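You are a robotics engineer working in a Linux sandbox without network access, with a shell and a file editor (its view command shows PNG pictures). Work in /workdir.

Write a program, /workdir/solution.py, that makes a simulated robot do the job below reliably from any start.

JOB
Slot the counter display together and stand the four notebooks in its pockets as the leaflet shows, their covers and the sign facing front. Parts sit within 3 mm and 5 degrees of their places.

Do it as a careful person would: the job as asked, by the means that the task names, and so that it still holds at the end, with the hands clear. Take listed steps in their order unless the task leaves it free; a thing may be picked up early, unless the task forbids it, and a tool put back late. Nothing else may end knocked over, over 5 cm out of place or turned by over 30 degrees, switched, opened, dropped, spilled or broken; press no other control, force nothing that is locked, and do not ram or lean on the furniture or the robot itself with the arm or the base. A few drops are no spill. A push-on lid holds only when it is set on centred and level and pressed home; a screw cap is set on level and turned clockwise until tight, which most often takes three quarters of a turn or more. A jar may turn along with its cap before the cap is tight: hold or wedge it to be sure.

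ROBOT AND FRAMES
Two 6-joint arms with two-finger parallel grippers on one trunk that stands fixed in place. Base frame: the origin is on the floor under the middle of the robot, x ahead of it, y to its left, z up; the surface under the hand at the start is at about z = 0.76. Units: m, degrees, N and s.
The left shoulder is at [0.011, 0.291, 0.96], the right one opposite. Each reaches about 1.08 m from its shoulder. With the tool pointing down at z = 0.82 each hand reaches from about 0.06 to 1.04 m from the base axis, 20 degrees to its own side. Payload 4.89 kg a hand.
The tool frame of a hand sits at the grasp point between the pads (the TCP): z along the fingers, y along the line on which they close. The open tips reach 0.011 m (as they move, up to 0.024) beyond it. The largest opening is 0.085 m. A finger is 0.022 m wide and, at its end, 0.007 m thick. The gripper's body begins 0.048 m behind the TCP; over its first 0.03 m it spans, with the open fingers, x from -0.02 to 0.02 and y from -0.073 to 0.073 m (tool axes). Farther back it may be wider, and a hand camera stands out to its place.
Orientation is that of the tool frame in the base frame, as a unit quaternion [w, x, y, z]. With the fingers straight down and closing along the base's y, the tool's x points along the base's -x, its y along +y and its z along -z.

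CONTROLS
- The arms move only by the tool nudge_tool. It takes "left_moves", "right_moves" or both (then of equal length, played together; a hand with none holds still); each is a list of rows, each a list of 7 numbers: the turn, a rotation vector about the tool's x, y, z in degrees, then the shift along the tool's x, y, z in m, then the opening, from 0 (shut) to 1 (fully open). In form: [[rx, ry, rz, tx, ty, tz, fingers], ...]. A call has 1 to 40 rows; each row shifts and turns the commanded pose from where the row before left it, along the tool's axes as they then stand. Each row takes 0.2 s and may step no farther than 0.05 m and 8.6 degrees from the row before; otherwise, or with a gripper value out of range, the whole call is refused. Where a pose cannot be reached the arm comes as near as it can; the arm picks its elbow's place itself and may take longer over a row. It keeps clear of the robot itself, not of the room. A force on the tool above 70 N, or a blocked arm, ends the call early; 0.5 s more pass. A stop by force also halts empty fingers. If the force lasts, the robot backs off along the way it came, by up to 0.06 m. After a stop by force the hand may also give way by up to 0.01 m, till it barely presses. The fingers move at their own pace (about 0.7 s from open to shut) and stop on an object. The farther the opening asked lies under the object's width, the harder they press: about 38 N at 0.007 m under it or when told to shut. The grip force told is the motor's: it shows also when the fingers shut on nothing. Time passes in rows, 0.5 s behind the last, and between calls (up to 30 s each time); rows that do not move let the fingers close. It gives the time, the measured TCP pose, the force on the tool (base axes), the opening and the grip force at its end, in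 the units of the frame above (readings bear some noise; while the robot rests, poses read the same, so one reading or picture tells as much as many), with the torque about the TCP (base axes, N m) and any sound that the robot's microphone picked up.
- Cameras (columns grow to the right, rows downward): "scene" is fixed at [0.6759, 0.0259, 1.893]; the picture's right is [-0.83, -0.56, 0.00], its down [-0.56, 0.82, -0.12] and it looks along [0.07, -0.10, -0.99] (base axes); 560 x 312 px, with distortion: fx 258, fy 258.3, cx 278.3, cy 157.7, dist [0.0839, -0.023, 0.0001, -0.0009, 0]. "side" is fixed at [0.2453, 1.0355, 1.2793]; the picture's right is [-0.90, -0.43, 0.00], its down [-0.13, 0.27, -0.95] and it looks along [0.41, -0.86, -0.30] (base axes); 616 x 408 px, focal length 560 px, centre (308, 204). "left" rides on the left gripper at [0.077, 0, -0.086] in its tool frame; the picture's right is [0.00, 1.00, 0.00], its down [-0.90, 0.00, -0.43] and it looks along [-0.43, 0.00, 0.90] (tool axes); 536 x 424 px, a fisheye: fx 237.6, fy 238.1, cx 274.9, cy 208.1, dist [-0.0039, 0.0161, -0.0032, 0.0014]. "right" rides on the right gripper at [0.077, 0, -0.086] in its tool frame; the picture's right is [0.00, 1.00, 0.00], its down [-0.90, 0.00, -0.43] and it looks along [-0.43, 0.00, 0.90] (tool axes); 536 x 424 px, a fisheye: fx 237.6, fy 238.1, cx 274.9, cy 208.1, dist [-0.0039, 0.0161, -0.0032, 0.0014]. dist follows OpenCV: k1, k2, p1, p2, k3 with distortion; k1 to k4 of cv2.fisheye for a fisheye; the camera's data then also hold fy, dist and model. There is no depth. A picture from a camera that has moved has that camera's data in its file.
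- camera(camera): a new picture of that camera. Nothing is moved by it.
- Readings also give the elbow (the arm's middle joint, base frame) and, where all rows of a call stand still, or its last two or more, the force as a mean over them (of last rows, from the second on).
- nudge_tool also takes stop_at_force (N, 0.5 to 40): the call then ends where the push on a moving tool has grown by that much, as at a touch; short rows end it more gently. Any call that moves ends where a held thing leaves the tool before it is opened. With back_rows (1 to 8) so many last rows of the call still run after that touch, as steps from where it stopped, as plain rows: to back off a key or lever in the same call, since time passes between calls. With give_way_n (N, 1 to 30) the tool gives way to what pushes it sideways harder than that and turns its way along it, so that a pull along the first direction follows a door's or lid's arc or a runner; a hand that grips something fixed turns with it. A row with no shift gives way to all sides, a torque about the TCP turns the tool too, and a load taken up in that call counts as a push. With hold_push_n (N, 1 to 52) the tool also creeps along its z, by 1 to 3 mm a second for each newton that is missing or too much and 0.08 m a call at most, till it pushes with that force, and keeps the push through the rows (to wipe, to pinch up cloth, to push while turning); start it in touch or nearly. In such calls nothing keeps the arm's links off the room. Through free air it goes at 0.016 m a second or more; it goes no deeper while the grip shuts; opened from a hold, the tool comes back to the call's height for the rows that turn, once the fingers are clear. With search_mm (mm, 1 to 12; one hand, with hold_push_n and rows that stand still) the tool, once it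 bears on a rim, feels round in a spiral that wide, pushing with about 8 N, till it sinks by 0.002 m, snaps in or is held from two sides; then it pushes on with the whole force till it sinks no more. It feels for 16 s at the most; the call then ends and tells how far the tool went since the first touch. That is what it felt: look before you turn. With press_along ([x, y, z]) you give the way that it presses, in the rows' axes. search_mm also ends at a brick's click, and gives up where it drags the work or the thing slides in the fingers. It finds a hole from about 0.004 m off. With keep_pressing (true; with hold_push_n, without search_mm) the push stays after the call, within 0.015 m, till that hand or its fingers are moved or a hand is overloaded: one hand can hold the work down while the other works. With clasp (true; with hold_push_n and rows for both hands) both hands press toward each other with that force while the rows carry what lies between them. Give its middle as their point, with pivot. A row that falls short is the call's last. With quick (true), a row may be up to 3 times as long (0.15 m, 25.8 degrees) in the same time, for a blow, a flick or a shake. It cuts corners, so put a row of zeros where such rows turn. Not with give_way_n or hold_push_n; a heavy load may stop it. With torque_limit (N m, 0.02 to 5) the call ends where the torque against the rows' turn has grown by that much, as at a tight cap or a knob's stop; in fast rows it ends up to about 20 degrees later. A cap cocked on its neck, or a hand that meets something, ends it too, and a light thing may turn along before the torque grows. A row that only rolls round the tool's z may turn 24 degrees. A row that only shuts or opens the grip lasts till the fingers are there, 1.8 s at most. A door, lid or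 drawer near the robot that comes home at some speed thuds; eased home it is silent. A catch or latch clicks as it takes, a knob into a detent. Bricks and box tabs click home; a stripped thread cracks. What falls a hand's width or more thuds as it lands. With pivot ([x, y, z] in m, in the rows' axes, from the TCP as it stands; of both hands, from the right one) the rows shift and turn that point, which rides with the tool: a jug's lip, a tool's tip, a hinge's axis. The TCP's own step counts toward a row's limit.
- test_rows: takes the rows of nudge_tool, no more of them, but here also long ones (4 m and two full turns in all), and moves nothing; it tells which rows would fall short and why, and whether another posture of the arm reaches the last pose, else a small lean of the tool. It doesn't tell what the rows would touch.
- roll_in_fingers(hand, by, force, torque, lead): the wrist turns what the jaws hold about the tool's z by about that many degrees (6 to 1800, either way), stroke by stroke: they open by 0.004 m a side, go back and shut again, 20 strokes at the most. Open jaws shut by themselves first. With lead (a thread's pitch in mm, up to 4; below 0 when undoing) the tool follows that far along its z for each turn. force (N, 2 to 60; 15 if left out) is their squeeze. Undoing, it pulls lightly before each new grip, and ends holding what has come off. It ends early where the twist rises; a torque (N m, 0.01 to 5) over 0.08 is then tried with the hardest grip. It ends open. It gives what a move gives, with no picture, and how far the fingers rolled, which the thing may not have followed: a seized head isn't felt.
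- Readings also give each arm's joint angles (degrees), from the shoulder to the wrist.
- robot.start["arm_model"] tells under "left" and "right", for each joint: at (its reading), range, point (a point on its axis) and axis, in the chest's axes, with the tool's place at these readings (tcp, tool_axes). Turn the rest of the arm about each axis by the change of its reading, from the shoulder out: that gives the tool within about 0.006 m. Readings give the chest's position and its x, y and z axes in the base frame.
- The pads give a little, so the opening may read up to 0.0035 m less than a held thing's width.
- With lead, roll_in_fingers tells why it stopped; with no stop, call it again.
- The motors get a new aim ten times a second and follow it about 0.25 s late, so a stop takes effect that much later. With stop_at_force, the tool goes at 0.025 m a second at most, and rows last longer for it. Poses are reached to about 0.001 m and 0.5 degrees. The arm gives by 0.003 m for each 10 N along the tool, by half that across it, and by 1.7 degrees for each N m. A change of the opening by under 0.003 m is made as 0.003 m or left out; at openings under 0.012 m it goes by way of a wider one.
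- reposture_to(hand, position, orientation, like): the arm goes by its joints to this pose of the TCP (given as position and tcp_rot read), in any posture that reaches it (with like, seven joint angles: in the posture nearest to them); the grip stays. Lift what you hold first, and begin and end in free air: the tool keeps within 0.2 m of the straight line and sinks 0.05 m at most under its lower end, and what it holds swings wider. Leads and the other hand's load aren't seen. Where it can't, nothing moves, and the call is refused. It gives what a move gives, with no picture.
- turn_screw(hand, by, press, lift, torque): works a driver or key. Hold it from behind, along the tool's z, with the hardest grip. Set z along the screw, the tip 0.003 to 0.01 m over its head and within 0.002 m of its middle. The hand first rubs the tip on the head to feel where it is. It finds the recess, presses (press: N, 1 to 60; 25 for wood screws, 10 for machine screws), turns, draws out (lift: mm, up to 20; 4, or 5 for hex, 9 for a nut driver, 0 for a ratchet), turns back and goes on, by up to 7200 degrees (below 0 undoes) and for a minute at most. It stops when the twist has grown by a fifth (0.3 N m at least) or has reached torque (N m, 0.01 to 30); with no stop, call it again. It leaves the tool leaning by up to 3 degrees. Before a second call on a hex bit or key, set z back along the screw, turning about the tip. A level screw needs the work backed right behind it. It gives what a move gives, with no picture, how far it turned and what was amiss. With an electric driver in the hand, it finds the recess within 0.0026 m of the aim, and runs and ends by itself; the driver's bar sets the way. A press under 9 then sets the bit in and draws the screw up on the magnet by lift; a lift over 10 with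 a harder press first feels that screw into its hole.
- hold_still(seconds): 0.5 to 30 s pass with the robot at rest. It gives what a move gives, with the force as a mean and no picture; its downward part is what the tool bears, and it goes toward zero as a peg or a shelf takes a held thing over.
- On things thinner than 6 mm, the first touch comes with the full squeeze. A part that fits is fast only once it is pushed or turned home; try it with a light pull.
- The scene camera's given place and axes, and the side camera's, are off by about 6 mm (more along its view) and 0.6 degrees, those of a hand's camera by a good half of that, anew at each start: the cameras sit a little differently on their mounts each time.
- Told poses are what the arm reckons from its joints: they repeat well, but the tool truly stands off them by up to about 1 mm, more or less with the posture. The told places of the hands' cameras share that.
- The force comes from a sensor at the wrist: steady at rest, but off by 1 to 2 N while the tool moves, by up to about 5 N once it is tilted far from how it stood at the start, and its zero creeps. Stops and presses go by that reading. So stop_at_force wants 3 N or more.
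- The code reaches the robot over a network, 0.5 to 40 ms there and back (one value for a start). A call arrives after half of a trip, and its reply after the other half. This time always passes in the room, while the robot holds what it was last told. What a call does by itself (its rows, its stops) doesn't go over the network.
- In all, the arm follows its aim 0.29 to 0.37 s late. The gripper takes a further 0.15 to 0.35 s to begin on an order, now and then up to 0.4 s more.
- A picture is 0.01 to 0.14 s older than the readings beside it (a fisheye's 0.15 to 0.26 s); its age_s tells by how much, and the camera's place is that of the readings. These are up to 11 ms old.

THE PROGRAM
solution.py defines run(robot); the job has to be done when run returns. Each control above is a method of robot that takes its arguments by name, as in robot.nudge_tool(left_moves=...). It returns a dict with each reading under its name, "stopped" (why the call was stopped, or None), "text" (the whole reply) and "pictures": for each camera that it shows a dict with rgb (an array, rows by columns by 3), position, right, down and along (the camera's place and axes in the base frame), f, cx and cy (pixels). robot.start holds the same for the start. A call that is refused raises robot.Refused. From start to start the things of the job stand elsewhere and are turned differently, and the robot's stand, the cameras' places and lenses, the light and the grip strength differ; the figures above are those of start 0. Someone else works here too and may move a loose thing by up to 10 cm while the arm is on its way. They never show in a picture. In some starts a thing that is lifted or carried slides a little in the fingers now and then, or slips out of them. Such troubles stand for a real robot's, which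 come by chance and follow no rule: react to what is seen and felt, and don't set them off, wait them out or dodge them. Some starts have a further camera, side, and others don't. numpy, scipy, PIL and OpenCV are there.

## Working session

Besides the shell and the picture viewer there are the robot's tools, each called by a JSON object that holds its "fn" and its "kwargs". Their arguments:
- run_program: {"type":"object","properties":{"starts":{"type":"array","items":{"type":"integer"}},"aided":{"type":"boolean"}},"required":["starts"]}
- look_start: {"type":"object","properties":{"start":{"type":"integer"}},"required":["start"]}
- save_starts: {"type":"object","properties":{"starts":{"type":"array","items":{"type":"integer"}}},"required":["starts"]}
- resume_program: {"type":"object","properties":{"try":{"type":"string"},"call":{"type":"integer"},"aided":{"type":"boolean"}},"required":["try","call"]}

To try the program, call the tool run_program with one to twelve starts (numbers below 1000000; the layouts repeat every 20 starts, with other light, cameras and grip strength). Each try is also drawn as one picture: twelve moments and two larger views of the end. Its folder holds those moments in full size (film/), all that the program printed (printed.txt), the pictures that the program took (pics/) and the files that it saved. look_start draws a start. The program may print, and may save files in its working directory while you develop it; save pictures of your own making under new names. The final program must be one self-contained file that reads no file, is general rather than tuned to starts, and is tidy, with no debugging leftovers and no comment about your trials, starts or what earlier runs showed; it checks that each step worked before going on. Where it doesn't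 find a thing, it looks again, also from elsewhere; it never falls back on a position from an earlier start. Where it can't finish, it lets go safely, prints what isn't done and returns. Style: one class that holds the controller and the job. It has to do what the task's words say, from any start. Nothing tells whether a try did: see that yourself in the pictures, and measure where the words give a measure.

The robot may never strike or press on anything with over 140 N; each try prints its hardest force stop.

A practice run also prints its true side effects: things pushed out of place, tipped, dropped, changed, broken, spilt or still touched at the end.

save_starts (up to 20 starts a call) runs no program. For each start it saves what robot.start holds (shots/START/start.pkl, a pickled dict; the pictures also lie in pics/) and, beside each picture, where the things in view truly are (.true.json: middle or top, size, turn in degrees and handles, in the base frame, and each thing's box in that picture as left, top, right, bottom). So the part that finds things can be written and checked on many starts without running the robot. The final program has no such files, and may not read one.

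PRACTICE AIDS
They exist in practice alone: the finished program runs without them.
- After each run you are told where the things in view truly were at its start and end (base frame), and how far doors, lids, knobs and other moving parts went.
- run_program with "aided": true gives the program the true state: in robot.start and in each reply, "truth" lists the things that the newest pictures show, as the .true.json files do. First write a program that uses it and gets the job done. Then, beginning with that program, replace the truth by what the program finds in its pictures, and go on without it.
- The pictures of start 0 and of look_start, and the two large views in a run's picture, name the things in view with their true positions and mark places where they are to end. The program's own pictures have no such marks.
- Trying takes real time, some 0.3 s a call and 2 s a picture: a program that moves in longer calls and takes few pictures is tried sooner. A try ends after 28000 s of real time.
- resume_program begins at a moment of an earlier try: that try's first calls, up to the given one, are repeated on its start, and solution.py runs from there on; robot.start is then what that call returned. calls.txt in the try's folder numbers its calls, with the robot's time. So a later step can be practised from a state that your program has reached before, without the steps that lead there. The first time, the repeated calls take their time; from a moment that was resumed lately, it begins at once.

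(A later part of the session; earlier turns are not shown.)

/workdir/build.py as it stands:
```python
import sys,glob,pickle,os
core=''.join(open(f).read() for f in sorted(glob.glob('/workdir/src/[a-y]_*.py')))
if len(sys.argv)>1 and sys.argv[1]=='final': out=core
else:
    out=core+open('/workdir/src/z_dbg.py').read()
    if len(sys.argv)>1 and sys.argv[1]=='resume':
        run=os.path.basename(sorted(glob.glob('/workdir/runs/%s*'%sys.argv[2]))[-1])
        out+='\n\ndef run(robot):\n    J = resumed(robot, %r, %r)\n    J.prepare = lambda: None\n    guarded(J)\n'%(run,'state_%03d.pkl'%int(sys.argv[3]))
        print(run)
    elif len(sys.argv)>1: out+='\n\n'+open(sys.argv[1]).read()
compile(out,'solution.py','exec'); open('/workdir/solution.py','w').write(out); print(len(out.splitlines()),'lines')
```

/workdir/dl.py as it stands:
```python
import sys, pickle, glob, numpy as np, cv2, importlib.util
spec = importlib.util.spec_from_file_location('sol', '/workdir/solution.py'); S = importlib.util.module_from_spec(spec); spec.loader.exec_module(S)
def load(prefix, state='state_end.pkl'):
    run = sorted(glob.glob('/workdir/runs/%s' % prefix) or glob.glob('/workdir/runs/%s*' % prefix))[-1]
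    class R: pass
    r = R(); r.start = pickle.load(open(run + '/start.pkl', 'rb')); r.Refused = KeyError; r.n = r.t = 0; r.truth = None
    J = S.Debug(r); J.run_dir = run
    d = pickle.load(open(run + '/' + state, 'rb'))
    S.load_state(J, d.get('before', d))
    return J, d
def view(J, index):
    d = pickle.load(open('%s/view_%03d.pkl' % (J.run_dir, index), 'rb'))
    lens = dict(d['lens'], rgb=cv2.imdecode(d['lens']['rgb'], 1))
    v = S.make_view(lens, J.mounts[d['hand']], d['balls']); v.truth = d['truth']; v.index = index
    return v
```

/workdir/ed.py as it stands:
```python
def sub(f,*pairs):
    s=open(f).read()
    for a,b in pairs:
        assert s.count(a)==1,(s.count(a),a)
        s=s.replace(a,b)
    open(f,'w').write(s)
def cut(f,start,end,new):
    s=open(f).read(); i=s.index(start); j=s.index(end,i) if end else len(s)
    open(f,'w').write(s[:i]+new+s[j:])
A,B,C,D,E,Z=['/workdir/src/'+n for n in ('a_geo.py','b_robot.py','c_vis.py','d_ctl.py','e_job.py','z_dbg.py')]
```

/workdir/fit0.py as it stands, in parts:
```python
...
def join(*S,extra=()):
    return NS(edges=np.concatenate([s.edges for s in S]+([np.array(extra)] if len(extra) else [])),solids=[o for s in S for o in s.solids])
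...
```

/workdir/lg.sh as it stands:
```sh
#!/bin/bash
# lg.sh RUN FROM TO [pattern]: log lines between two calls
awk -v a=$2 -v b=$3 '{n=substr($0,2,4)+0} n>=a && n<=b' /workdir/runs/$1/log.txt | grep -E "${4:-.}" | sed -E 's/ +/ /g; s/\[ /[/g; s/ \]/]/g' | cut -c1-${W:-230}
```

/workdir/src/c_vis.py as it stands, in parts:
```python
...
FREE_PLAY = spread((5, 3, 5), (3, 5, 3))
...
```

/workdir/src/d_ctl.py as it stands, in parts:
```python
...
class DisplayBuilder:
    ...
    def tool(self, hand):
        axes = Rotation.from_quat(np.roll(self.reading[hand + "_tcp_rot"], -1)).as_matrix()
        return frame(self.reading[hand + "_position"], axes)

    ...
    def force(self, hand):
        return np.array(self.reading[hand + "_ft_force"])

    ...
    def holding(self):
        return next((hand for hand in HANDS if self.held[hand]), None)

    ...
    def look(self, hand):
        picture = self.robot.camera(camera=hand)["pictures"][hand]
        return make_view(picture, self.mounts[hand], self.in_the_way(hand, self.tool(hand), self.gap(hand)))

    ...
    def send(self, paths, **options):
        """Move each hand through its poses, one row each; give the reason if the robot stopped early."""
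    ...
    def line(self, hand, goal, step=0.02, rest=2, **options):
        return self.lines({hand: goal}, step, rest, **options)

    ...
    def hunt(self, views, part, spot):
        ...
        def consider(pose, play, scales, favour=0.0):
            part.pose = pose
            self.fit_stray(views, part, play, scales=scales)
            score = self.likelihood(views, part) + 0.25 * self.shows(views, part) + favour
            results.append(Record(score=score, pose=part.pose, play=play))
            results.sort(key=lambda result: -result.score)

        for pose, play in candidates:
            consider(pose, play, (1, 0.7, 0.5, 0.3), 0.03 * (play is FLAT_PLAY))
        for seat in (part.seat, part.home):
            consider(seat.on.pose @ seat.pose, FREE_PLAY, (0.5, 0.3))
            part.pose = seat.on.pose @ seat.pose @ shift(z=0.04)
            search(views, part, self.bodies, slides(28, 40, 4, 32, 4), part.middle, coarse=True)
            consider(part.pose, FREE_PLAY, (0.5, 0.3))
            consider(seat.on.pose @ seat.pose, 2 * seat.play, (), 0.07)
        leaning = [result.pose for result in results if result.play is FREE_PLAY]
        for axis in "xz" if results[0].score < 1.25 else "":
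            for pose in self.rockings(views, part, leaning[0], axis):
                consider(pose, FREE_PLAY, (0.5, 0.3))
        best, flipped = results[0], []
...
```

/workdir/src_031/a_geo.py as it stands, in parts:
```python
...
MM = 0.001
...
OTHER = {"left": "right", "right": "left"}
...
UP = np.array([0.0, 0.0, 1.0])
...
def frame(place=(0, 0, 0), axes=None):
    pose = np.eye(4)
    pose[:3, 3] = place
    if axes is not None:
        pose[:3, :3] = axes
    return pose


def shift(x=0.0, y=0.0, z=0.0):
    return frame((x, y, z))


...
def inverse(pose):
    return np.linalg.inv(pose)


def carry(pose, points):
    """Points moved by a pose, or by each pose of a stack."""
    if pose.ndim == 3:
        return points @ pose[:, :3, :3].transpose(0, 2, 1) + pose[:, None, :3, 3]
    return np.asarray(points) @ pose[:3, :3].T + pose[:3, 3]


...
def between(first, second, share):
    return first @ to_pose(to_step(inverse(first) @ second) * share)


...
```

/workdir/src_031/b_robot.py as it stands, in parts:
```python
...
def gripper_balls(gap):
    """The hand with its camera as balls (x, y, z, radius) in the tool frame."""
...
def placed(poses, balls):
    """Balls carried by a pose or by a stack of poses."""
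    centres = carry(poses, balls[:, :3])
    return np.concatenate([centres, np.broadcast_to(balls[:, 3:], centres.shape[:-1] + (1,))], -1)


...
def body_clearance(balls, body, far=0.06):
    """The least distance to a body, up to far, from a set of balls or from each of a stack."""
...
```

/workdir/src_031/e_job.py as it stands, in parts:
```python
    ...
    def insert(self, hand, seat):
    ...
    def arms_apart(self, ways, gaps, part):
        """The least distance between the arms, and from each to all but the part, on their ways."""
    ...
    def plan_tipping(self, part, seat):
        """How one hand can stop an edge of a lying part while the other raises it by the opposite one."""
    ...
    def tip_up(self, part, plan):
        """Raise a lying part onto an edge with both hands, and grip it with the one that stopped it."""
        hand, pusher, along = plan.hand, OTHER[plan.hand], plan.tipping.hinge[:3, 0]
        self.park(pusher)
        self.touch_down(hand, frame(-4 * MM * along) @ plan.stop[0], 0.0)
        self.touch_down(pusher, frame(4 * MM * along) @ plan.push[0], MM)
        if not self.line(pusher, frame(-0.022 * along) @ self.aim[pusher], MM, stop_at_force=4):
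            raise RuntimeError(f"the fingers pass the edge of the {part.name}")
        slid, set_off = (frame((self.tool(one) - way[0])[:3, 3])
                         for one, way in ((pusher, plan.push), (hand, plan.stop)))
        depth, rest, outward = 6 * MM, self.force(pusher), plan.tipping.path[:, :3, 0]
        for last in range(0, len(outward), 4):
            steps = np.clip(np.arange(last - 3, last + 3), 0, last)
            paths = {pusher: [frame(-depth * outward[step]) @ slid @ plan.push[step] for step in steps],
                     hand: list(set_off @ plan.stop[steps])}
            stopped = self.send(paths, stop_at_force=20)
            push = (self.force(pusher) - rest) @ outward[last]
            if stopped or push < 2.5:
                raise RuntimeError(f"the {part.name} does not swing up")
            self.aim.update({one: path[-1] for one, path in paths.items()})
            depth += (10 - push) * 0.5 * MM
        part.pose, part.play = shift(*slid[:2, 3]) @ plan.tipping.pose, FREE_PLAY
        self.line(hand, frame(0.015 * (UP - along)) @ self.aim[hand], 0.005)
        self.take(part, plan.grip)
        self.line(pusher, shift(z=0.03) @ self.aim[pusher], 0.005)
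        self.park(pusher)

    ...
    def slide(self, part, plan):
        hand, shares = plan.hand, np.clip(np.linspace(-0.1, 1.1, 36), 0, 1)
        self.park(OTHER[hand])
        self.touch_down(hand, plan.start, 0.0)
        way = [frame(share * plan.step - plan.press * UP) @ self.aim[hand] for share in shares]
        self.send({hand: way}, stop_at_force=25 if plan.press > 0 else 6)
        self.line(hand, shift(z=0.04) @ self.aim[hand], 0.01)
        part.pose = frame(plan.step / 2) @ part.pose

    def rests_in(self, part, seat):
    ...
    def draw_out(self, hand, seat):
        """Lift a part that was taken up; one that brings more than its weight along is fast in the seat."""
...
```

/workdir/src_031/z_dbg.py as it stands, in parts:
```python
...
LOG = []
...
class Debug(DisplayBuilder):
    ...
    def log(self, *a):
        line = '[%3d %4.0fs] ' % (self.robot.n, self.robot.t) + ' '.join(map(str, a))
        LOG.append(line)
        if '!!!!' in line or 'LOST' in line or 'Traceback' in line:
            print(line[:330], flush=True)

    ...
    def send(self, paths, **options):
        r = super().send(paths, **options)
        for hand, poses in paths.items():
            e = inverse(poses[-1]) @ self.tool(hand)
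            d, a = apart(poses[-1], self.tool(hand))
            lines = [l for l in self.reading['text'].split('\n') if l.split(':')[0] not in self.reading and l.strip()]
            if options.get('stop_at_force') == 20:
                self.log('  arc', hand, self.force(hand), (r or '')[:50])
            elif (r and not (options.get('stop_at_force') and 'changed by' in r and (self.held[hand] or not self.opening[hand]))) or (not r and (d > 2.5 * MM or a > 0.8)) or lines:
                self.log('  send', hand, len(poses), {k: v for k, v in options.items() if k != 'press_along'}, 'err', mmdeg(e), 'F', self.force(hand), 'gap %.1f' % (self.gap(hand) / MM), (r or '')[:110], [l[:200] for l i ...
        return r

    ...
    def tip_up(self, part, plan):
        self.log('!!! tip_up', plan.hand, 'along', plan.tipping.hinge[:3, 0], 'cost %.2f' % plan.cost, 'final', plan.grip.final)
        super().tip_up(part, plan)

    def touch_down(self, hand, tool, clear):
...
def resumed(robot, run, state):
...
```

View /workdir/v/a.png

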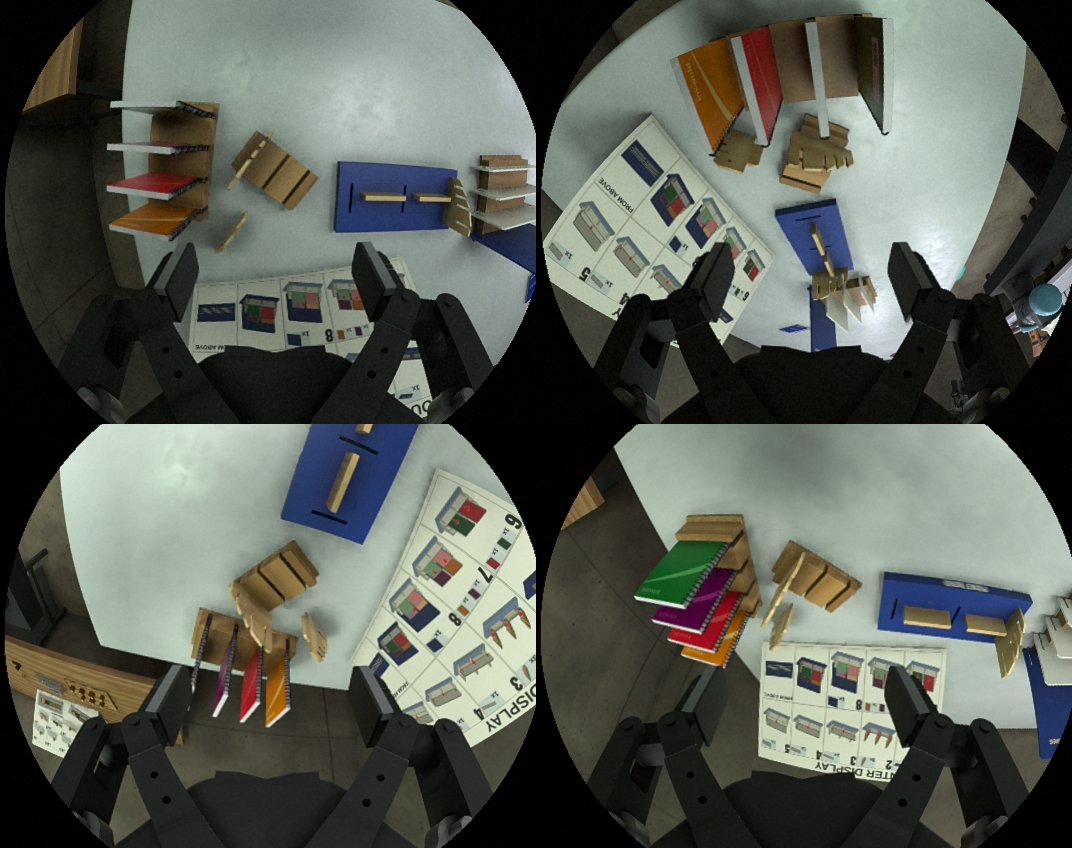

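View /workdir/v/show.png

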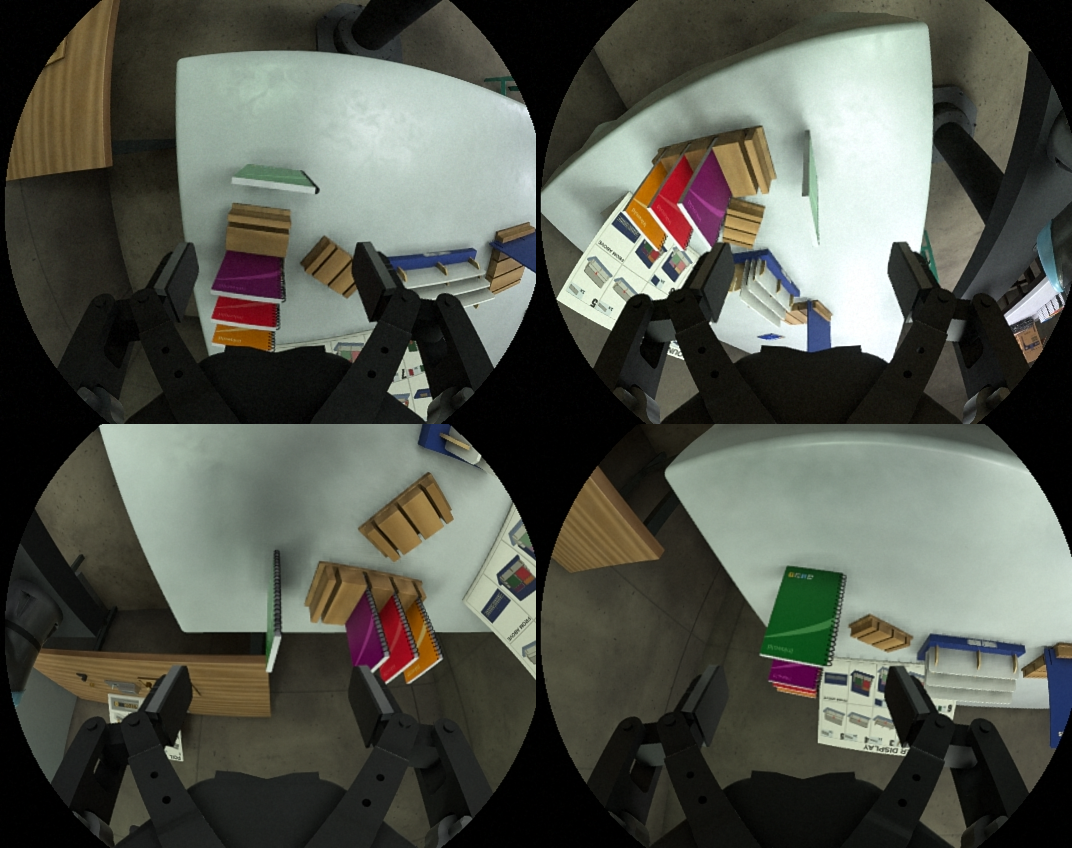

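```bash
cd /workdir && cat > /tmp/e2.py <<'EOF'
from ed import *
sub(D,('''        for seat in (part.seat, part.home):
            consider(seat.on.pose @ seat.pose, FREE_PLAY, (0.5, 0.3))
''','''        fall = carry(before, part.shape.skin[:, 0])[:, 2].min() - self.table
        consider(shift(z=-fall) @ before, FREE_PLAY, (3, 2, 1, 0.5, 0.3))
        for seat in (part.seat, part.home):
            consider(seat.on.pose @ seat.pose, FREE_PLAY, (0.5, 0.3))
'''))
sub(E,('''        for last in range(0, len(outward), 4):
            steps = np.clip(np.arange(last - 3, last + 3), 0, last)
''','''        for first, last in ((0, 0), (0, 12), (12, 22), (22, 32)):
            steps = np.minimum(np.arange(first + 2, last + 5, 2), last)
'''),
('''            stopped = self.send(paths, stop_at_force=20)
''','''            stopped = self.send(paths)
'''),
('''            depth += (10 - push) * 0.5 * MM
''','''            depth += (9 - push) * 0.5 * MM - last / 12 * MM
'''),
('''        self.line(hand, frame(0.015 * (UP - along)) @ self.aim[hand], 0.005)
''','''        back = frame(2 * MM * UP - 0.012 * along) @ self.aim[hand]
        self.send({hand: [between(self.aim[hand], back, 0.5), back, back, shift(z=0.015) @ back]})
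'''),
('''        part.pose = frame(plan.step / 2) @ part.pose
''','''        part.pose = frame(plan.step) @ part.pose
'''))
sub(Z,('''            if options.get('stop_at_force') == 20:
                self.log('  arc', hand, self.force(hand), (r or '')[:50])
''','''            if getattr(self, 'tipping', None) and len(paths) == 2:
                self.log('  arc', hand, self.force(hand), (r or '')[:50], self.tool(hand)[:3, 3] / MM, self.where(self.tipping))
'''),
('''        super().tip_up(part, plan)
''','''        self.tipping = part
        try:
            super().tip_up(part, plan)
        finally:
            self.tipping = None

    def where(self, part):
        key = part.name.split()
        T = [t for t in self.robot.truth or [] if key[-1] in t['name'] and (key[0] in t['name'] or key[-1] == 'cheek') and 'holder' not in t['name']]
        t = T and min(T, key=lambda t: np.linalg.norm((part.pose @ part.middle)[:3, 3] - t['centre']))
        return t and (t['centre'], t.get('tilt'), t['yaw'], t['foot_top_z'])
'''))
EOF
python3 /tmp/e2.py && cat > x27.py <<'EOF'
def run(robot):
    J = resumed(robot, RUN, 'state_%03d.pkl' % CALL)
    part = [p for p in J.parts if p.name == NAME][0]
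    try:
        plan = J.plan_tipping(part, part.home)
        J.tip_up(part, plan)
        J.draw_out(plan.hand, part.home)
        J.log('held', bool(J.holding()))
    except Exception:
        J.log(traceback.format_exc()[-200:])
    for c in ('left', 'right'):
        J.look(c)
    J.log('end', J.where(part))
    print('\n'.join(l[:230] for l in LOG))
    open('log.txt', 'w').write('\n'.join(LOG) + '\n')

EOF
cp x27.py x27a.py; echo "RUN, CALL, NAME = '027_start9', 395, 'sign'" >> x27a.py; python3 build.py x27a.py
```

```text
2597 lines
```

{"fn": "resume_program", "kwargs": {"try": "027_start9", "call": 395, "aided": true}}

```text
start 9: the program ran to its end; ended at 1273 s after 19 calls; force stops 0; side effects: display sign is still touched; picture: runs/032_start9/film.png
truly, at the start (base frame, m): plywood cheek middle [0.8, -0.2, 0.816], turned -85.0 degrees; plywood cheek middle [0.803, -0.239, 0.816], turned -85.0 degrees; plywood cheek middle [0.806, -0.279, 0.816], turned -85.0 degrees; low cross panel middle [0.657, 0.229, 0.795], turned -56.0 degrees; medium cross panel middle [0.698, 0.257, 0.808], turned -56.0 degrees; tall cross panel middle [0.739, 0.285, 0.82], turned -56.0 degrees; display sign middle [0.778, 0.312, 0.881], turned -56.0 degrees; green display notebook middle [0.749, -0.399, 0.841], turned -88.0 degrees; purple display notebook middle [0.799, -0.397, 0.841], turned -88.0 degrees; red display notebook middle [0.848, -0.395, 0.841], turned -88.0 degrees; orange display notebook middle [0.898, -0.393, 0.841], turned -88.0 degrees; panel holder middle [0.719, 0.271, 0.775], turned -56.0 degrees
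truly, at the end (base frame, m): plywood cheek middle [0.751, 0.073, 0.813], turned -90.0 degrees; plywood cheek middle [0.803, -0.24, 0.816], turned -85.0 degrees; plywood cheek middle [0.807, -0.28, 0.816], turned -85.0 degrees; low cross panel middle [0.657, 0.229, 0.795], turned -56.0 degrees; medium cross panel middle [0.697, 0.259, 0.808], turned -56.0 degrees; tall cross panel middle [0.739, 0.286, 0.82], turned -56.0 degrees; display sign middle [0.394, -0.033, 0.82], turned -95.0 degrees; green display notebook middle [0.749, -0.399, 0.841], turned -88.0 degrees; purple display notebook middle [0.799, -0.397, 0.841], turned -88.0 degrees; red display notebook middle [0.848, -0.395, 0.841], turned -88.0 degrees; orange display notebook middle [0.898, -0.393, 0.841], turned -88.0 degrees; display base middle [0.75, -0.03, 0.785], turned -90.0 degrees; cheek holder middle [0.803, -0.24, 0.773], turned -85.0 degrees; panel holder middle [0.719, 0.271, 0.775], turned -56.0 degrees
[395    0s] !!! tip_up right along [-1.    0.07  0.  ] cost 0.43 final True
[404 1234s] touch_down right [0.66 0.25 1.01] [-0.7  0.1  0.2]
[409 1266s] touch_down left [ 0.33  0.5  -0.19] [-0.7  0.6 -0.6]
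[411 1271s]   arc left [-6.1  0.9 -0.1]  [256.1 -20.1 781.5] ([0.38, -0.032, 0.762], 90, -95.0, [0.76, 0.764])
[411 1271s]   arc right [ 4.3 -0.4 -0.3]  [499.6 -38.4 784.5] ([0.38, -0.032, 0.762], 90, -95.0, [0.76, 0.764])
[412 1273s]   arc left [-2.2  1.2  0. ]  [285.2 -22.7 886.6] ([0.394, -0.033, 0.82], 59, -95.0, [0.76, 0.881])
[412 1273s]   arc right [ 1.5  0.8 -0.1]  [499.5 -38.3 784.9] ([0.394, -0.033, 0.82], 59, -95.0, [0.76, 0.881])
[412 1273s] er().tip_up(part, plan)
    ~~~~~~~~~~~~~~^^^^^^^^^^^^
  File "solution.py", line 2007, in tip_up
    raise RuntimeError(f"the {part.name} does not swing up")
RuntimeError: the sign does not swing up

[414 1273s] end ([0.394, -0.033, 0.82], 59, -95.0, [0.76, 0.881])
```

```bash
cd /workdir && cat > /tmp/e3.py <<'EOF'
from ed import *
sub(E,('''            stopped = self.send(paths)
            push = (self.force(pusher) - rest) @ outward[last]
            if stopped or push < 2.5:
                raise RuntimeError(f"the {part.name} does not swing up")
            self.aim.update({one: path[-1] for one, path in paths.items()})
            depth += (9 - push) * 0.5 * MM - last / 12 * MM
''','''            if self.send(paths):
                raise RuntimeError(f"the {part.name} does not swing up")
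            self.aim.update({one: path[-1] for one, path in paths.items()})
            push = (self.force(pusher) - rest) @ outward[last]
            depth += (0.5 * (9 - push) - last / 12) * MM
'''))
EOF
python3 /tmp/e3.py; python3 build.py x27a.py
```

```text
2596 lines
```

{"fn": "resume_program", "kwargs": {"try": "027_start9", "call": 395, "aided": true}}

```text
start 9: the program ran to its end; ended at 1321 s after 33 calls; force stops 0; side effects: display sign is still touched; picture: runs/033_start9/film.png
truly, at the start (base frame, m): plywood cheek middle [0.8, -0.2, 0.816], turned -85.0 degrees; plywood cheek middle [0.803, -0.239, 0.816], turned -85.0 degrees; plywood cheek middle [0.806, -0.279, 0.816], turned -85.0 degrees; low cross panel middle [0.657, 0.229, 0.795], turned -56.0 degrees; medium cross panel middle [0.698, 0.257, 0.808], turned -56.0 degrees; tall cross panel middle [0.739, 0.285, 0.82], turned -56.0 degrees; display sign middle [0.778, 0.312, 0.881], turned -56.0 degrees; green display notebook middle [0.749, -0.399, 0.841], turned -88.0 degrees; purple display notebook middle [0.799, -0.397, 0.841], turned -88.0 degrees; red display notebook middle [0.848, -0.395, 0.841], turned -88.0 degrees; orange display notebook middle [0.898, -0.393, 0.841], turned -88.0 degrees; panel holder middle [0.719, 0.271, 0.775], turned -56.0 degrees
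truly, at the end (base frame, m): plywood cheek middle [0.751, 0.073, 0.813], turned -90.0 degrees; plywood cheek middle [0.803, -0.24, 0.816], turned -85.0 degrees; plywood cheek middle [0.807, -0.28, 0.816], turned -85.0 degrees; low cross panel middle [0.657, 0.229, 0.795], turned -56.0 degrees; medium cross panel middle [0.697, 0.259, 0.808], turned -56.0 degrees; tall cross panel middle [0.739, 0.286, 0.82], turned -56.0 degrees; display sign middle [0.464, -0.04, 0.98], turned -95.0 degrees; green display notebook middle [0.749, -0.399, 0.841], turned -88.0 degrees; purple display notebook middle [0.799, -0.397, 0.841], turned -88.0 degrees; red display notebook middle [0.848, -0.395, 0.841], turned -88.0 degrees; orange display notebook middle [0.898, -0.393, 0.841], turned -88.0 degrees; panel holder middle [0.719, 0.271, 0.775], turned -56.0 degrees
[395    0s] !!! tip_up right along [-1.    0.07  0.  ] cost 0.43 final True
[402 1230s] touch_down right [0.36 0.15 0.91] [-0.4  0.1 -0.2]
[407 1262s] touch_down left [-0.77 -0.3   0.11] [-0.7  0.9 -0.5]
[409 1267s]   arc left [-7.6  1.1  0.6]  [255.7 -21.7 782.1] ([0.38, -0.032, 0.762], 90, -95.0, [0.76, 0.765])
[409 1267s]   arc right [ 5.7 -0.3  0. ]  [499.3 -38.8 784.7] ([0.38, -0.032, 0.762], 90, -95.0, [0.76, 0.765])
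[410 1269s]   arc left [-1.7  1.2 -0.6]  [284.2 -23.4 887.6] ([0.393, -0.033, 0.82], 59, -95.0, [0.76, 0.881])
[410 1269s]   arc right [ 0.5 -0.3 -0.3]  [498.8 -38.7 785. ] ([0.393, -0.033, 0.82], 59, -95.0, [0.76, 0.881])
[411 1271s]   arc left [-1.4  1.5 -0.8]  [344.4 -27.7 951.9] ([0.424, -0.036, 0.853], 35, -95.0, [0.76, 0.946])
[411 1271s]   arc right [-0.7  0.2  0.1]  [500.7 -38.9 785.9] ([0.424, -0.036, 0.853], 35, -95.0, [0.76, 0.946])
[412 1273s]   arc left [-1.1  1.4 -0.2]  [425.1 -32.7 984.7] ([0.464, -0.04, 0.87], 12, -95.0, [0.76, 0.981])
[412 1273s]   arc right [-0.7  1.2  0.5]  [505.  -39.  787.6] ([0.464, -0.04, 0.87], 12, -95.0, [0.76, 0.981])
[413 1274s] take right faces F [-1.3  1.4  0. ] [-1.4  0.4  0. ]
[417 1296s] sight True sign [3.2  1.09 0.16] [-0.02 -1.11 -1.09] match 0.83 sup 0.72 vs truth [-0.44  0.33 -1.69] yaw -0.4 tilt 12 case 1
[420 1302s] grip right x 100 z -4 lean -15 flip 1 gap 4.1 force 37.5 final True
[426 1321s] draw_out True dF [ 0.1  0.5 -1.6]
[426 1321s] held True
[428 1321s] end ([0.464, -0.04, 0.98], 12, -95.0, [0.869, 1.091])
```

```bash
cd /workdir && W=160 ./lg.sh 030_start42 660 730 '!!!'; cp x27.py x27a.py; echo "RUN, CALL, NAME = '030_start41', 195, 'low panel'" >> x27a.py; python3 build.py x27a.py
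```

```text
[672 1986s] !!! DROP orange notebook hover 0.92 [-1.12 54.96 254.05]
[674 1989s] !!! FAIL RuntimeError('the orange notebook left the fingers')
[685 2017s] !!! hunt orange notebook True at [624.31 -34.41 762.36] normal [0. 0. -1.] up [0.98 0.17 0.] sup 0.80 vs truth [0.31 1.59 -1.64] yaw 0.0 tilt 90 cas
[685 2017s] !!! tip_up right along [-0.17 0.98 0.] cost 0.42 final False
[720 2148s] !!! FAIL RuntimeError('the fingers missed the orange notebook')
2596 lines
```

{"fn": "resume_program", "kwargs": {"try": "030_start41", "call": 195, "aided": true}}

```text
start 41: the program ran to its end; ended at 620 s after 31 calls; force stops 0; side effects: none; picture: runs/034_start41/film.png
truly, at the start (base frame, m): plywood cheek middle [0.716, -0.226, 0.816], turned -122.0 degrees; plywood cheek middle [0.695, -0.261, 0.816], turned -122.0 degrees; plywood cheek middle [0.674, -0.295, 0.816], turned -122.0 degrees; low cross panel middle [0.63, 0.297, 0.795], turned -91.0 degrees; medium cross panel middle [0.68, 0.296, 0.808], turned -91.0 degrees; tall cross panel middle [0.73, 0.295, 0.82], turned -91.0 degrees; display sign middle [0.777, 0.294, 0.881], turned -91.0 degrees; green display notebook middle [0.739, -0.404, 0.841], turned -107.0 degrees; purple display notebook middle [0.787, -0.419, 0.841], turned -107.0 degrees; red display notebook middle [0.834, -0.434, 0.841], turned -107.0 degrees; orange display notebook middle [0.882, -0.449, 0.841], turned -107.0 degrees; panel holder middle [0.705, 0.295, 0.775], turned -91.0 degrees; display base middle [0.75, -0.03, 0.785], turned -90.0 degrees
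truly, at the end (base frame, m): plywood cheek middle [0.75, 0.074, 0.812], turned -90.0 degrees; plywood cheek middle [0.75, -0.029, 0.812], turned -90.0 degrees; plywood cheek middle [0.75, -0.133, 0.812], turned -90.0 degrees; low cross panel middle [0.649, 0.006, 0.762], turned -89.0 degrees; medium cross panel middle [0.68, 0.296, 0.808], turned -91.0 degrees; tall cross panel middle [0.73, 0.295, 0.82], turned -91.0 degrees; display sign middle [0.777, 0.294, 0.881], turned -91.0 degrees; green display notebook middle [0.739, -0.404, 0.841], turned -107.0 degrees; purple display notebook middle [0.787, -0.419, 0.841], turned -107.0 degrees; red display notebook middle [0.834, -0.434, 0.841], turned -107.0 degrees; orange display notebook middle [0.882, -0.449, 0.841], turned -107.0 degrees; display base middle [0.75, -0.03, 0.785], turned -90.0 degrees; cheek holder middle [0.695, -0.261, 0.773], turned -122.0 degrees; leaflet middle [1.012, -0.029, 0.893], turned -92.0 degrees; panel holder middle [0.705, 0.295, 0.775], turned -91.0 degrees; notebook holder middle [0.811, -0.426, 0.781], turned -107.0 degrees
[195    0s] !!! tip_up right along [0.03 1.   0.  ] cost 0.97 final True
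[202  539s] touch_down right [ 0.06 -0.37  0.76] [ 0.3  0.3 -0.5]
[208  570s] touch_down left [0.18 0.57 0.94] [0.2 0.1 0.2]
[210  575s]   arc left [0.4 7.4 0.3]  [659.5 122.8 784.7] ([0.656, -0.008, 0.762], 90, -91.0, [0.76, 0.764])
[210  575s]   arc right [ 0.4 -6.2 -0.4]  [ 653.6 -137.2  784. ] ([0.656, -0.008, 0.762], 90, -91.0, [0.76, 0.764])
[211  577s]   arc left [0.3 7.  3.2]  [658.4  94.9 897.1] ([0.655, -0.023, 0.819], 90, -92.0, [0.76, 0.877])
[211  577s]   arc right [-0.5 -6.6 -2.3]  [ 653.  -137.6  784.2] ([0.655, -0.023, 0.819], 90, -92.0, [0.76, 0.877])
[212  579s]   arc left [ 0.7 11.3 13.7]  [657.5  34.3 972.9] ([0.655, -0.054, 0.859], 90, -92.0, [0.764, 0.954])
[212  579s]   arc right [-0.8 -8.3 -2.5]  [ 652.9 -141.5  784.9] ([0.655, -0.054, 0.859], 90, -92.0, [0.764, 0.954])
[213  581s]   arc left [ 0.7  0.3 -0.3]  [ 654.2  -54.9 1008.7] ([0.649, 0.006, 0.762], 90, -89.0, [0.76, 0.764])
[213  581s]   arc right [ 0.   0.  -0.6]  [ 653.1 -142.5  787.5] ([0.649, 0.006, 0.762], 90, -89.0, [0.76, 0.764])
[214  583s] take right faces F [ 0.6  0.2 -0.1] [-0.3  0.6 -0.7]
[219  610s] sight False low panel [0. 0. 0.] [-0.  0. -0.] match 0.43 sup 0.29 vs truth [   4.71 -101.9   112.76] yaw -2.4 tilt 90 case 1
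[224  620s] missed gap 16.6
[224  620s] r().grip(part, plan)
    ~~~~~~~~~~~~^^^^^^^^^^^^
  File "solution.py", line 1623, in grip
    raise RuntimeError(f"the fingers missed the {part.name}")
RuntimeError: the fingers missed the low panel

[226  620s] end ([0.649, 0.006, 0.762], 90, -89.0, [0.76, 0.764])
```

```bash
cd /workdir && cat > /tmp/e4.py <<'EOF'
from ed import *
sub(E,('''            depth += (0.5 * (9 - push) - last / 12) * MM
''','''            depth = max(4.5 * MM, depth + 0.3 * (9 - push) * MM)
'''))
EOF
python3 /tmp/e4.py; python3 build.py x27a.py
```

```text
2596 lines
```

{"fn": "resume_program", "kwargs": {"try": "030_start41", "call": 195, "aided": true}}

```text
start 41: the program ran to its end; ended at 636 s after 35 calls; force stops 0; side effects: display low is still touched; picture: runs/035_start41/film.png
truly, at the start (base frame, m): plywood cheek middle [0.716, -0.226, 0.816], turned -122.0 degrees; plywood cheek middle [0.695, -0.261, 0.816], turned -122.0 degrees; plywood cheek middle [0.674, -0.295, 0.816], turned -122.0 degrees; low cross panel middle [0.63, 0.297, 0.795], turned -91.0 degrees; medium cross panel middle [0.68, 0.296, 0.808], turned -91.0 degrees; tall cross panel middle [0.73, 0.295, 0.82], turned -91.0 degrees; display sign middle [0.777, 0.294, 0.881], turned -91.0 degrees; green display notebook middle [0.739, -0.404, 0.841], turned -107.0 degrees; purple display notebook middle [0.787, -0.419, 0.841], turned -107.0 degrees; red display notebook middle [0.834, -0.434, 0.841], turned -107.0 degrees; orange display notebook middle [0.882, -0.449, 0.841], turned -107.0 degrees; panel holder middle [0.705, 0.295, 0.775], turned -91.0 degrees; display base middle [0.75, -0.03, 0.785], turned -90.0 degrees
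truly, at the end (base frame, m): plywood cheek middle [0.75, 0.074, 0.812], turned -90.0 degrees; plywood cheek middle [0.75, -0.029, 0.812], turned -90.0 degrees; plywood cheek middle [0.75, -0.133, 0.812], turned -90.0 degrees; low cross panel middle [0.655, -0.091, 0.984], turned -92.0 degrees; medium cross panel middle [0.68, 0.296, 0.808], turned -91.0 degrees; tall cross panel middle [0.73, 0.295, 0.82], turned -91.0 degrees; display sign middle [0.777, 0.294, 0.881], turned -91.0 degrees; green display notebook middle [0.739, -0.404, 0.841], turned -107.0 degrees; purple display notebook middle [0.787, -0.419, 0.841], turned -107.0 degrees; red display notebook middle [0.834, -0.434, 0.841], turned -107.0 degrees; orange display notebook middle [0.882, -0.449, 0.841], turned -107.0 degrees; display base middle [0.75, -0.03, 0.785], turned -90.0 degrees; cheek holder middle [0.695, -0.261, 0.773], turned -122.0 degrees; leaflet middle [1.012, -0.029, 0.893], turned -92.0 degrees; panel holder middle [0.705, 0.295, 0.775], turned -91.0 degrees
[195    0s] !!! tip_up right along [0.03 1.   0.  ] cost 0.97 final True
[203  540s] touch_down right [0.06 0.13 0.76] [ 0.2  0.5 -0.2]
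[209  572s] touch_down left [0.18 0.37 1.14] [0.3 0.3 0.3]
[211  577s]   arc left [0.3 7.  0.2]  [658.5 122.8 784.7] ([0.656, -0.008, 0.762], 90, -91.0, [0.76, 0.764])
[211  577s]   arc right [ 0.3 -4.8 -0.7]  [ 653.9 -137.1  784. ] ([0.656, -0.008, 0.762], 90, -91.0, [0.76, 0.764])
[212  579s]   arc left [0.5 6.3 2.9]  [658.6  95.5 896.7] ([0.656, -0.023, 0.819], 90, -92.0, [0.76, 0.877])
[212  579s]   arc right [ 0.2 -4.7 -2.4]  [ 653.  -138.   784.6] ([0.656, -0.023, 0.819], 90, -92.0, [0.76, 0.877])
[213  581s]   arc left [ 0.7 11.5 13.9]  [656.6  34.7 972.3] ([0.655, -0.054, 0.859], 90, -91.0, [0.764, 0.953])
[213  581s]   arc right [-0.1 -7.6 -3. ]  [ 653.  -141.8  785. ] ([0.655, -0.054, 0.859], 90, -91.0, [0.764, 0.953])
[214  583s]   arc left [ 0.1  3.6 13.5]  [ 653.8  -54.2 1012. ] ([0.654, -0.091, 0.875], 90, -92.0, [0.76, 0.991])
[214  583s]   arc right [-0.1  0.2 -0.5]  [ 652.7 -142.7  787.4] ([0.654, -0.091, 0.875], 90, -92.0, [0.76, 0.991])
[215  584s] take right faces F [-0.1  3.3 13.2] [-0.1  0.1 -0.9]
[220  612s] sight True low panel [ 0.47 -4.84 -1.01] [ 0.45 -0.04  0.79] match 0.83 sup 0.80 vs truth [ 0.63 -0.49 -1.71] yaw 0.3 tilt 90 case 1
[223  618s] grip right x -30 z 0 lean 15 flip 1 gap 3.8 force 27.2 final True
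[228  636s] draw_out True dF [-0.2  0.  -0.7]
[228  636s] held True
[230  636s] end ([0.655, -0.091, 0.984], 90, -92.0, [0.869, 1.1])
```

```bash
cd /workdir && cp x27.py x27a.py; echo "RUN, CALL, NAME = '030_start42', 685, 'orange notebook'" >> x27a.py; python3 build.py x27a.py
```

```text
2596 lines
```

{"fn": "resume_program", "kwargs": {"try": "030_start42", "call": 685, "aided": true}}

```text
start 42: the program ran to its end; ended at 2100 s after 22 calls; force stops 1, the hardest at 70 N; side effects: display orange is still touched; picture: runs/036_start42/film.png
truly, at the start (base frame, m): plywood cheek middle [0.782, -0.276, 0.816], turned -127.0 degrees; plywood cheek middle [0.758, -0.308, 0.816], turned -127.0 degrees; plywood cheek middle [0.734, -0.34, 0.816], turned -127.0 degrees; low cross panel middle [0.717, 0.218, 0.795], turned -83.0 degrees; medium cross panel middle [0.767, 0.224, 0.808], turned -83.0 degrees; tall cross panel middle [0.816, 0.229, 0.82], turned -83.0 degrees; display sign middle [0.863, 0.235, 0.881], turned -83.0 degrees; green display notebook middle [0.662, -0.452, 0.841], turned -98.0 degrees; purple display notebook middle [0.712, -0.459, 0.841], turned -98.0 degrees; red display notebook middle [0.761, -0.466, 0.841], turned -98.0 degrees; orange display notebook middle [0.811, -0.472, 0.841], turned -98.0 degrees; notebook holder middle [0.737, -0.462, 0.781], turned -98.0 degrees; cheek holder middle [0.758, -0.308, 0.773], turned -127.0 degrees
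truly, at the end (base frame, m): plywood cheek middle [0.8, 0.022, 0.812], turned -90.0 degrees; plywood cheek middle [0.801, -0.081, 0.812], turned -90.0 degrees; plywood cheek middle [0.801, -0.184, 0.812], turned -90.0 degrees; low cross panel middle [0.769, -0.081, 0.808], turned -90.0 degrees; medium cross panel middle [0.785, -0.081, 0.82], turned -90.0 degrees; tall cross panel middle [0.801, -0.081, 0.833], turned -90.0 degrees; display sign middle [0.717, 0.218, 0.88], turned -83.0 degrees; green display notebook middle [0.778, -0.132, 0.853], turned -90.0 degrees; purple display notebook middle [0.795, -0.132, 0.883], turned -90.0 degrees; red display notebook middle [0.778, -0.029, 0.853], turned -90.0 degrees; orange display notebook middle [0.631, -0.068, 0.806], turned -81.0 degrees; display base middle [0.801, -0.08, 0.785], turned -90.0 degrees; cheek holder middle [0.758, -0.308, 0.773], turned -127.0 degrees; panel holder middle [0.791, 0.226, 0.775], turned -83.0 degrees; notebook holder middle [0.737, -0.462, 0.781], turned -98.0 degrees; leaflet middle [1.044, -0.247, 0.893], turned -82.0 degrees
[685    0s] !!! tip_up right along [-0.17  0.98  0.  ] cost 0.42 final False
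[693 2057s] touch_down right [-0.27  0.61  1.13] [ 0.8 -0.7 -0.3]
[700 2090s] touch_down left [0.49 0.32 0.95] [-0.5 -1.6 -0.6]
[702 2094s]   arc left [0.  6.8 0.7]  [615.7  16.9 784.9] ([0.625, -0.043, 0.764], 90, -80.0, [0.76, 0.767])
[702 2094s]   arc right [ 1.9 -7.7  0.4]  [ 635.5 -101.4  784.4] ([0.625, -0.043, 0.764], 90, -80.0, [0.76, 0.767])
[703 2096s]   arc left [-0.2  5.1  2. ]  [616.7   9.1 826.8] ([0.626, -0.048, 0.785], 90, -80.0, [0.76, 0.81])
[703 2096s]   arc right [ 3.  -4.8 -0.2]  [ 635.8 -101.7  784.5] ([0.626, -0.048, 0.785], 90, -80.0, [0.76, 0.81])
[704 2098s]   arc left [-1.8  8.8 10.9]  [621.5 -11.3 856.7] ([0.628, -0.058, 0.8], 90, -81.0, [0.762, 0.838])
[704 2098s]   arc right [ 2.6 -7.2 -2.8]  [ 636.4 -105.3  785.4] ([0.628, -0.058, 0.8], 90, -81.0, [0.762, 0.838])
[705 2100s]   arc left [ 1.3 -0.8  2. ] stopped in row 7 (left hand): the force on the too [625.2 -44.1 872.5] ([0.631, -0.068, 0.806], 90, -81.0, [0.76, 0.852])
[705 2100s]   arc right [ 0.5 -1.7  0.3] stopped in row 7 (left hand): the force on the too [ 637.2 -106.8  788.1] ([0.631, -0.068, 0.806], 90, -81.0, [0.76, 0.852])
[705 2100s] (part, plan)
    ~~~~~~~~~~~~~~^^^^^^^^^^^^
  File "solution.py", line 2005, in tip_up
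    raise RuntimeError(f"the {part.name} does not swing up")
RuntimeError: the orange notebook does not swing up

[707 2100s] end ([0.631, -0.068, 0.806], 90, -81.0, [0.76, 0.851])
```

```bash
cd /workdir && ls runs/036_start42 runs/036_start42/film runs/036_start42/pics | head -50; tail -8 runs/036_start42/calls.txt | cut -c1-400
```

```text
runs/036_start42:
calls.txt
film
film.png
log.txt
pics
printed.txt
solution.py
start.pkl
view_001.pkl
view_002.pkl

runs/036_start42/film:
00_0s.png
01_65s.png
02_114s.png
03_187s.png
04_274s.png
05_486s.png
06_687s.png
07_1006s.png
08_1176s.png
09_1465s.png
10_1716s.png
11_2100s.png

runs/036_start42/pics:
748_left.json
748_left.png
769_left.json
769_left.png
770_right.json
770_right.png
700 2089.9 s nudge_tool
701 2092.6 s nudge_tool
702 2093.6 s nudge_tool
703 2095.8 s nudge_tool
704 2097.9 s nudge_tool
705 2100.1 s nudge_tool
706 2100.1 s camera
707 2100.2 s camera
```

View /workdir/runs/036_start42/film.png

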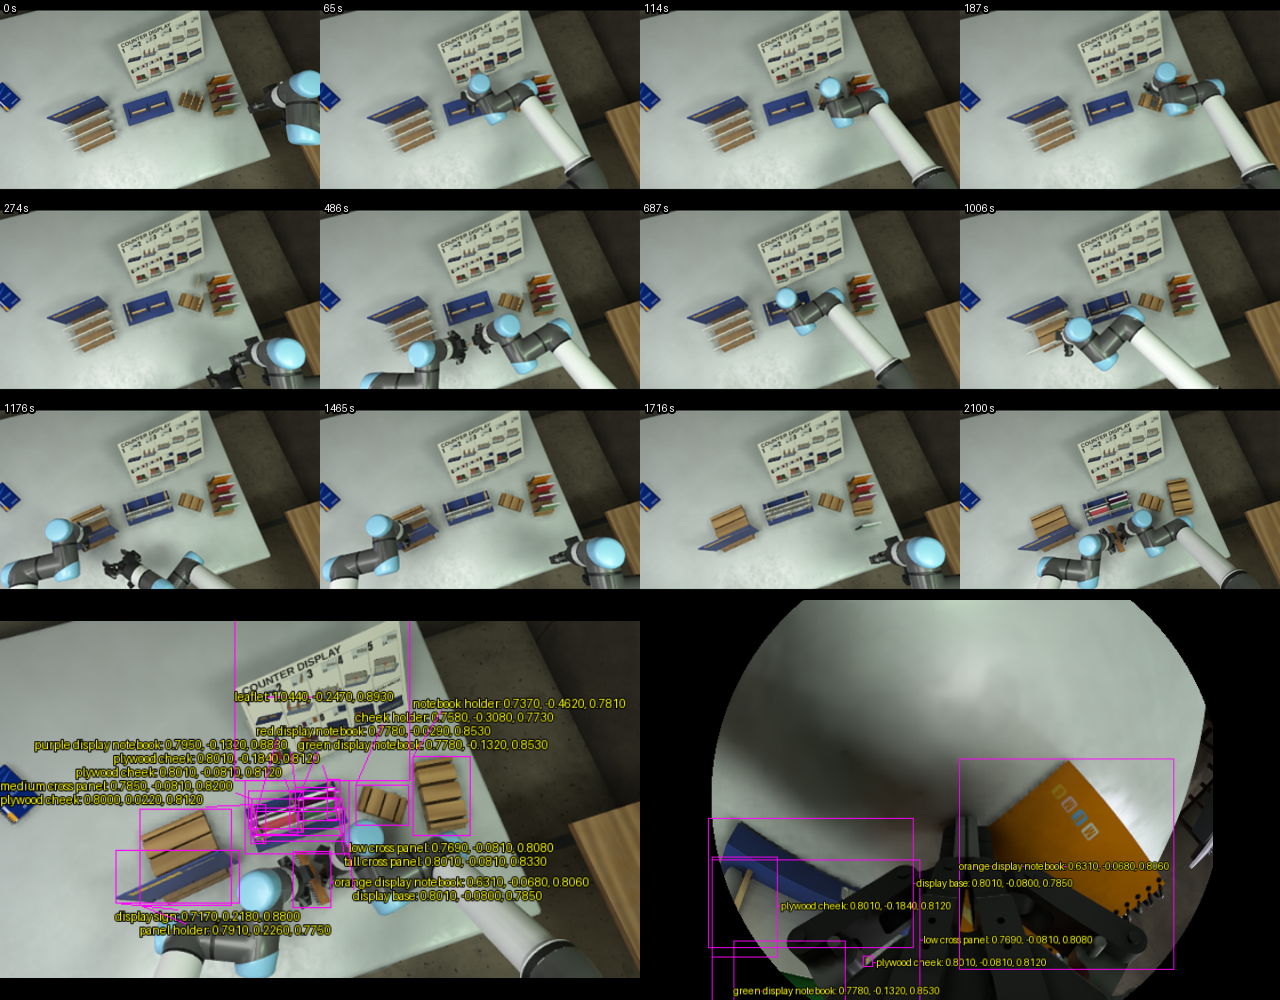

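```bash
cd /workdir && sed -n 1,75p src/b_robot.py; python3 build.py >/dev/null; cat > /tmp/t1.py <<'EOF'
import sys; sys.path.insert(0,'/workdir')
from dl import *
J,d=load('030_start42','state_685.pkl')
part=[p for p in J.parts if 'orange' in p.name][0]
plan=J.plan_tipping(part,part.home)
np.set_printoptions(precision=1,suppress=True)
H=S.inverse(plan.tipping.hinge)
print('stop',(H@plan.stop[-1])[:3]*[1,1,1,1000]); print('push',(H@plan.push[-1])[:3]*[1,1,1,1000])
B=S.gripper_balls(0.0); P=S.placed(plan.stop[-1],B)
c=np.array([S.body_clearance(b[None],plan.tipping) for b in P])
for i in np.argsort(c)[:14]: print(B[i]*1000,round(c[i]*1000,1))
print(J.arms_apart({plan.hand:plan.stop[::4],S.OTHER[plan.hand]:plan.push[::4]},dict.fromkeys(S.HANDS,0.0),part))
EOF
python3 /tmp/t1.py
```

```text
# ---------------------------------------------------------------- the robot's body

NOWHERE = np.array([[0.0, 0.0, -9.0, 0.0]])
LEVERS = np.array([0.8, 0.7, 0.5, 0.35, 0.3, 0.15])


def finger_tip(gap):
    """How far the finger tips reach beyond the TCP at this opening."""
    return -0.033 + np.sqrt(0.0575 ** 2 - (gap / 2 - 0.0057) ** 2)


TIP_CORNERS = lattice((-0.011, 0.011), (-0.0075, 0.0075), [finger_tip(0)])


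@lru_cache(maxsize=None)
def gripper_balls(gap):
    """The hand with its camera as balls (x, y, z, radius) in the tool frame."""
    tip, pad = finger_tip(gap), gap / 2
    knuckle = np.array([pad + 0.0075, tip - 0.0445])
    hinge = knuckle + (0.018, -0.0065)
    swing = 0.8 * (1 - gap / FULL_GAP) - 0.12
    crank = np.array([0.0306 + 0.0317 * np.cos(swing), -0.0835 + 0.0317 * np.sin(swing)])
    links = [((pad + 0.0037, tip - 0.0037), (pad + 0.0037, tip - 0.034), 0.011, 0.0042),
             ((pad + 0.007, tip - 0.011), knuckle + (0.005, 0), 0.0085, 0.005),
             (knuckle, hinge, 0.0135, 0.0075),
             ((0.0132, -0.0775), knuckle, 0.0195, 0.0068),
             (hinge, crank, 0.0135, 0.0075),
             ((0.0306, -0.0835), crank, 0.0135, 0.0095)]
    balls = []
    for start, end, half_width, radius in links:
        count = int(np.linalg.norm(np.subtract(end, start)) / (1.3 * radius)) + 2
        inner = half_width - 0.8 * radius
        for y, z in np.linspace(start, end, count):
            for x in np.linspace(-inner, inner, int(2 * inner / (1.4 * radius)) + 2):
                balls += [(x, y, z, radius), (x, -y, z, radius)]
    balls += [(0.029 * np.cos(a), 0.029 * np.sin(a), -0.071, 0.012) for a in np.arange(16) * np.pi / 8]
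    balls.append((0, 0, -0.085, 0.027))
    balls += [(0, 0, z, 0.042) for z in (-0.108, -0.125, -0.15)]
    balls += [(-0.03, 0, -0.125, 0.032), (0.055, 0, -0.115, 0.015), (0.086, 0, -0.104, 0.027)]
    return np.array(balls)


def arm_geometry(model, chest):
    """Joint axes and link sizes of an arm with three parallel joints between two others."""
    used = [i for i, axis in enumerate(model["axis"]) if np.linalg.norm(axis) > 0.5]
    points = carry(chest, np.array(model["point"])[used])
    axes = unit(np.array(model["axis"])[used] @ chest[:3, :3].T)
    u, _, v = np.linalg.svd(np.array(model["tool_axes"]).T)
    tool = chest @ frame(model["tcp"], u @ v)
    normal = axes[1]
    wrist = points[5] + tool[:3, 2] * ((points[4] - points[5]) @ tool[:3, 2])
    in_plane = np.eye(3) - np.outer(normal, normal)
    upper, lower = in_plane @ (points[2] - points[1]), in_plane @ (points[3] - points[2])
    return Record(used=used, points=points, axes=axes, tool=tool, upper=upper, lower=lower,
                  at=np.array(model["at"])[used] * DEG, limits=np.array(model["range"])[used] * DEG,
                  wrist=wrist, hand=(tool[:3, 3] - wrist) @ tool[:3, 2],
                  offset=(wrist - points[0]) @ normal, knuckle=(wrist - points[3]) @ axes[4])


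def forward(arm, joints):
    """Tool poses and the links' balls for a stack of joint angles."""
    pose = np.tile(np.eye(4), (len(joints), 1, 1))
    stages = []
    for i in range(6):
        step = to_pose(np.outer(joints[:, i] - arm.at[i], np.r_[0, 0, 0, arm.axes[i]]))
        step[:, :3, 3] = arm.points[i] - step[:, :3, :3] @ arm.points[i]
        pose = pose @ step
        stages.append(pose)
    point, normal, down = arm.points, arm.axes[1], arm.tool[:3, 2]
    outward = normal * np.sign(arm.offset)
    elbow = point[1] + arm.upper
    links = [(1, point[1], elbow, 7, 0.065), (2, elbow, point[2], 2, 0.07),
             (2, point[2], point[3], 8, 0.05),
stop [[ -0.7   0.7   0.3 -20.6]
 [  0.7   0.7  -0.   -0. ]
 [ -0.2   0.2  -0.9  27.2]]
push [[  1.   -0.   -0.3  41.7]
 [ -0.   -1.    0.   -0. ]
 [ -0.3   0.   -1.  112.6]]
[-7.6  3.7 20.5  4.2] 3.6
[-7.6  3.7 15.5  4.2] 6.3
[-4.5  7.  13.2  5. ] 6.6
[-2.5  3.7 20.5  4.2] 6.7
[-7.6 -3.7 20.5  4.2] 8.0
[-7.6  3.7 10.4  4.2] 9.0
[-4.5  7.9  7.6  5. ] 9.0
[ 0.   7.  13.2  5. ] 9.3
[-2.5  3.7 15.5  4.2] 9.3
[ 2.5  3.7 20.5  4.2] 9.7
[-7.6 -3.7 15.5  4.2] 10.7
[-2.5 -3.7 20.5  4.2] 11.1
[-4.5  8.8  2.1  5. ] 11.4
[-7.6  3.7  5.4  4.2] 11.6
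0.008117863573662176
```

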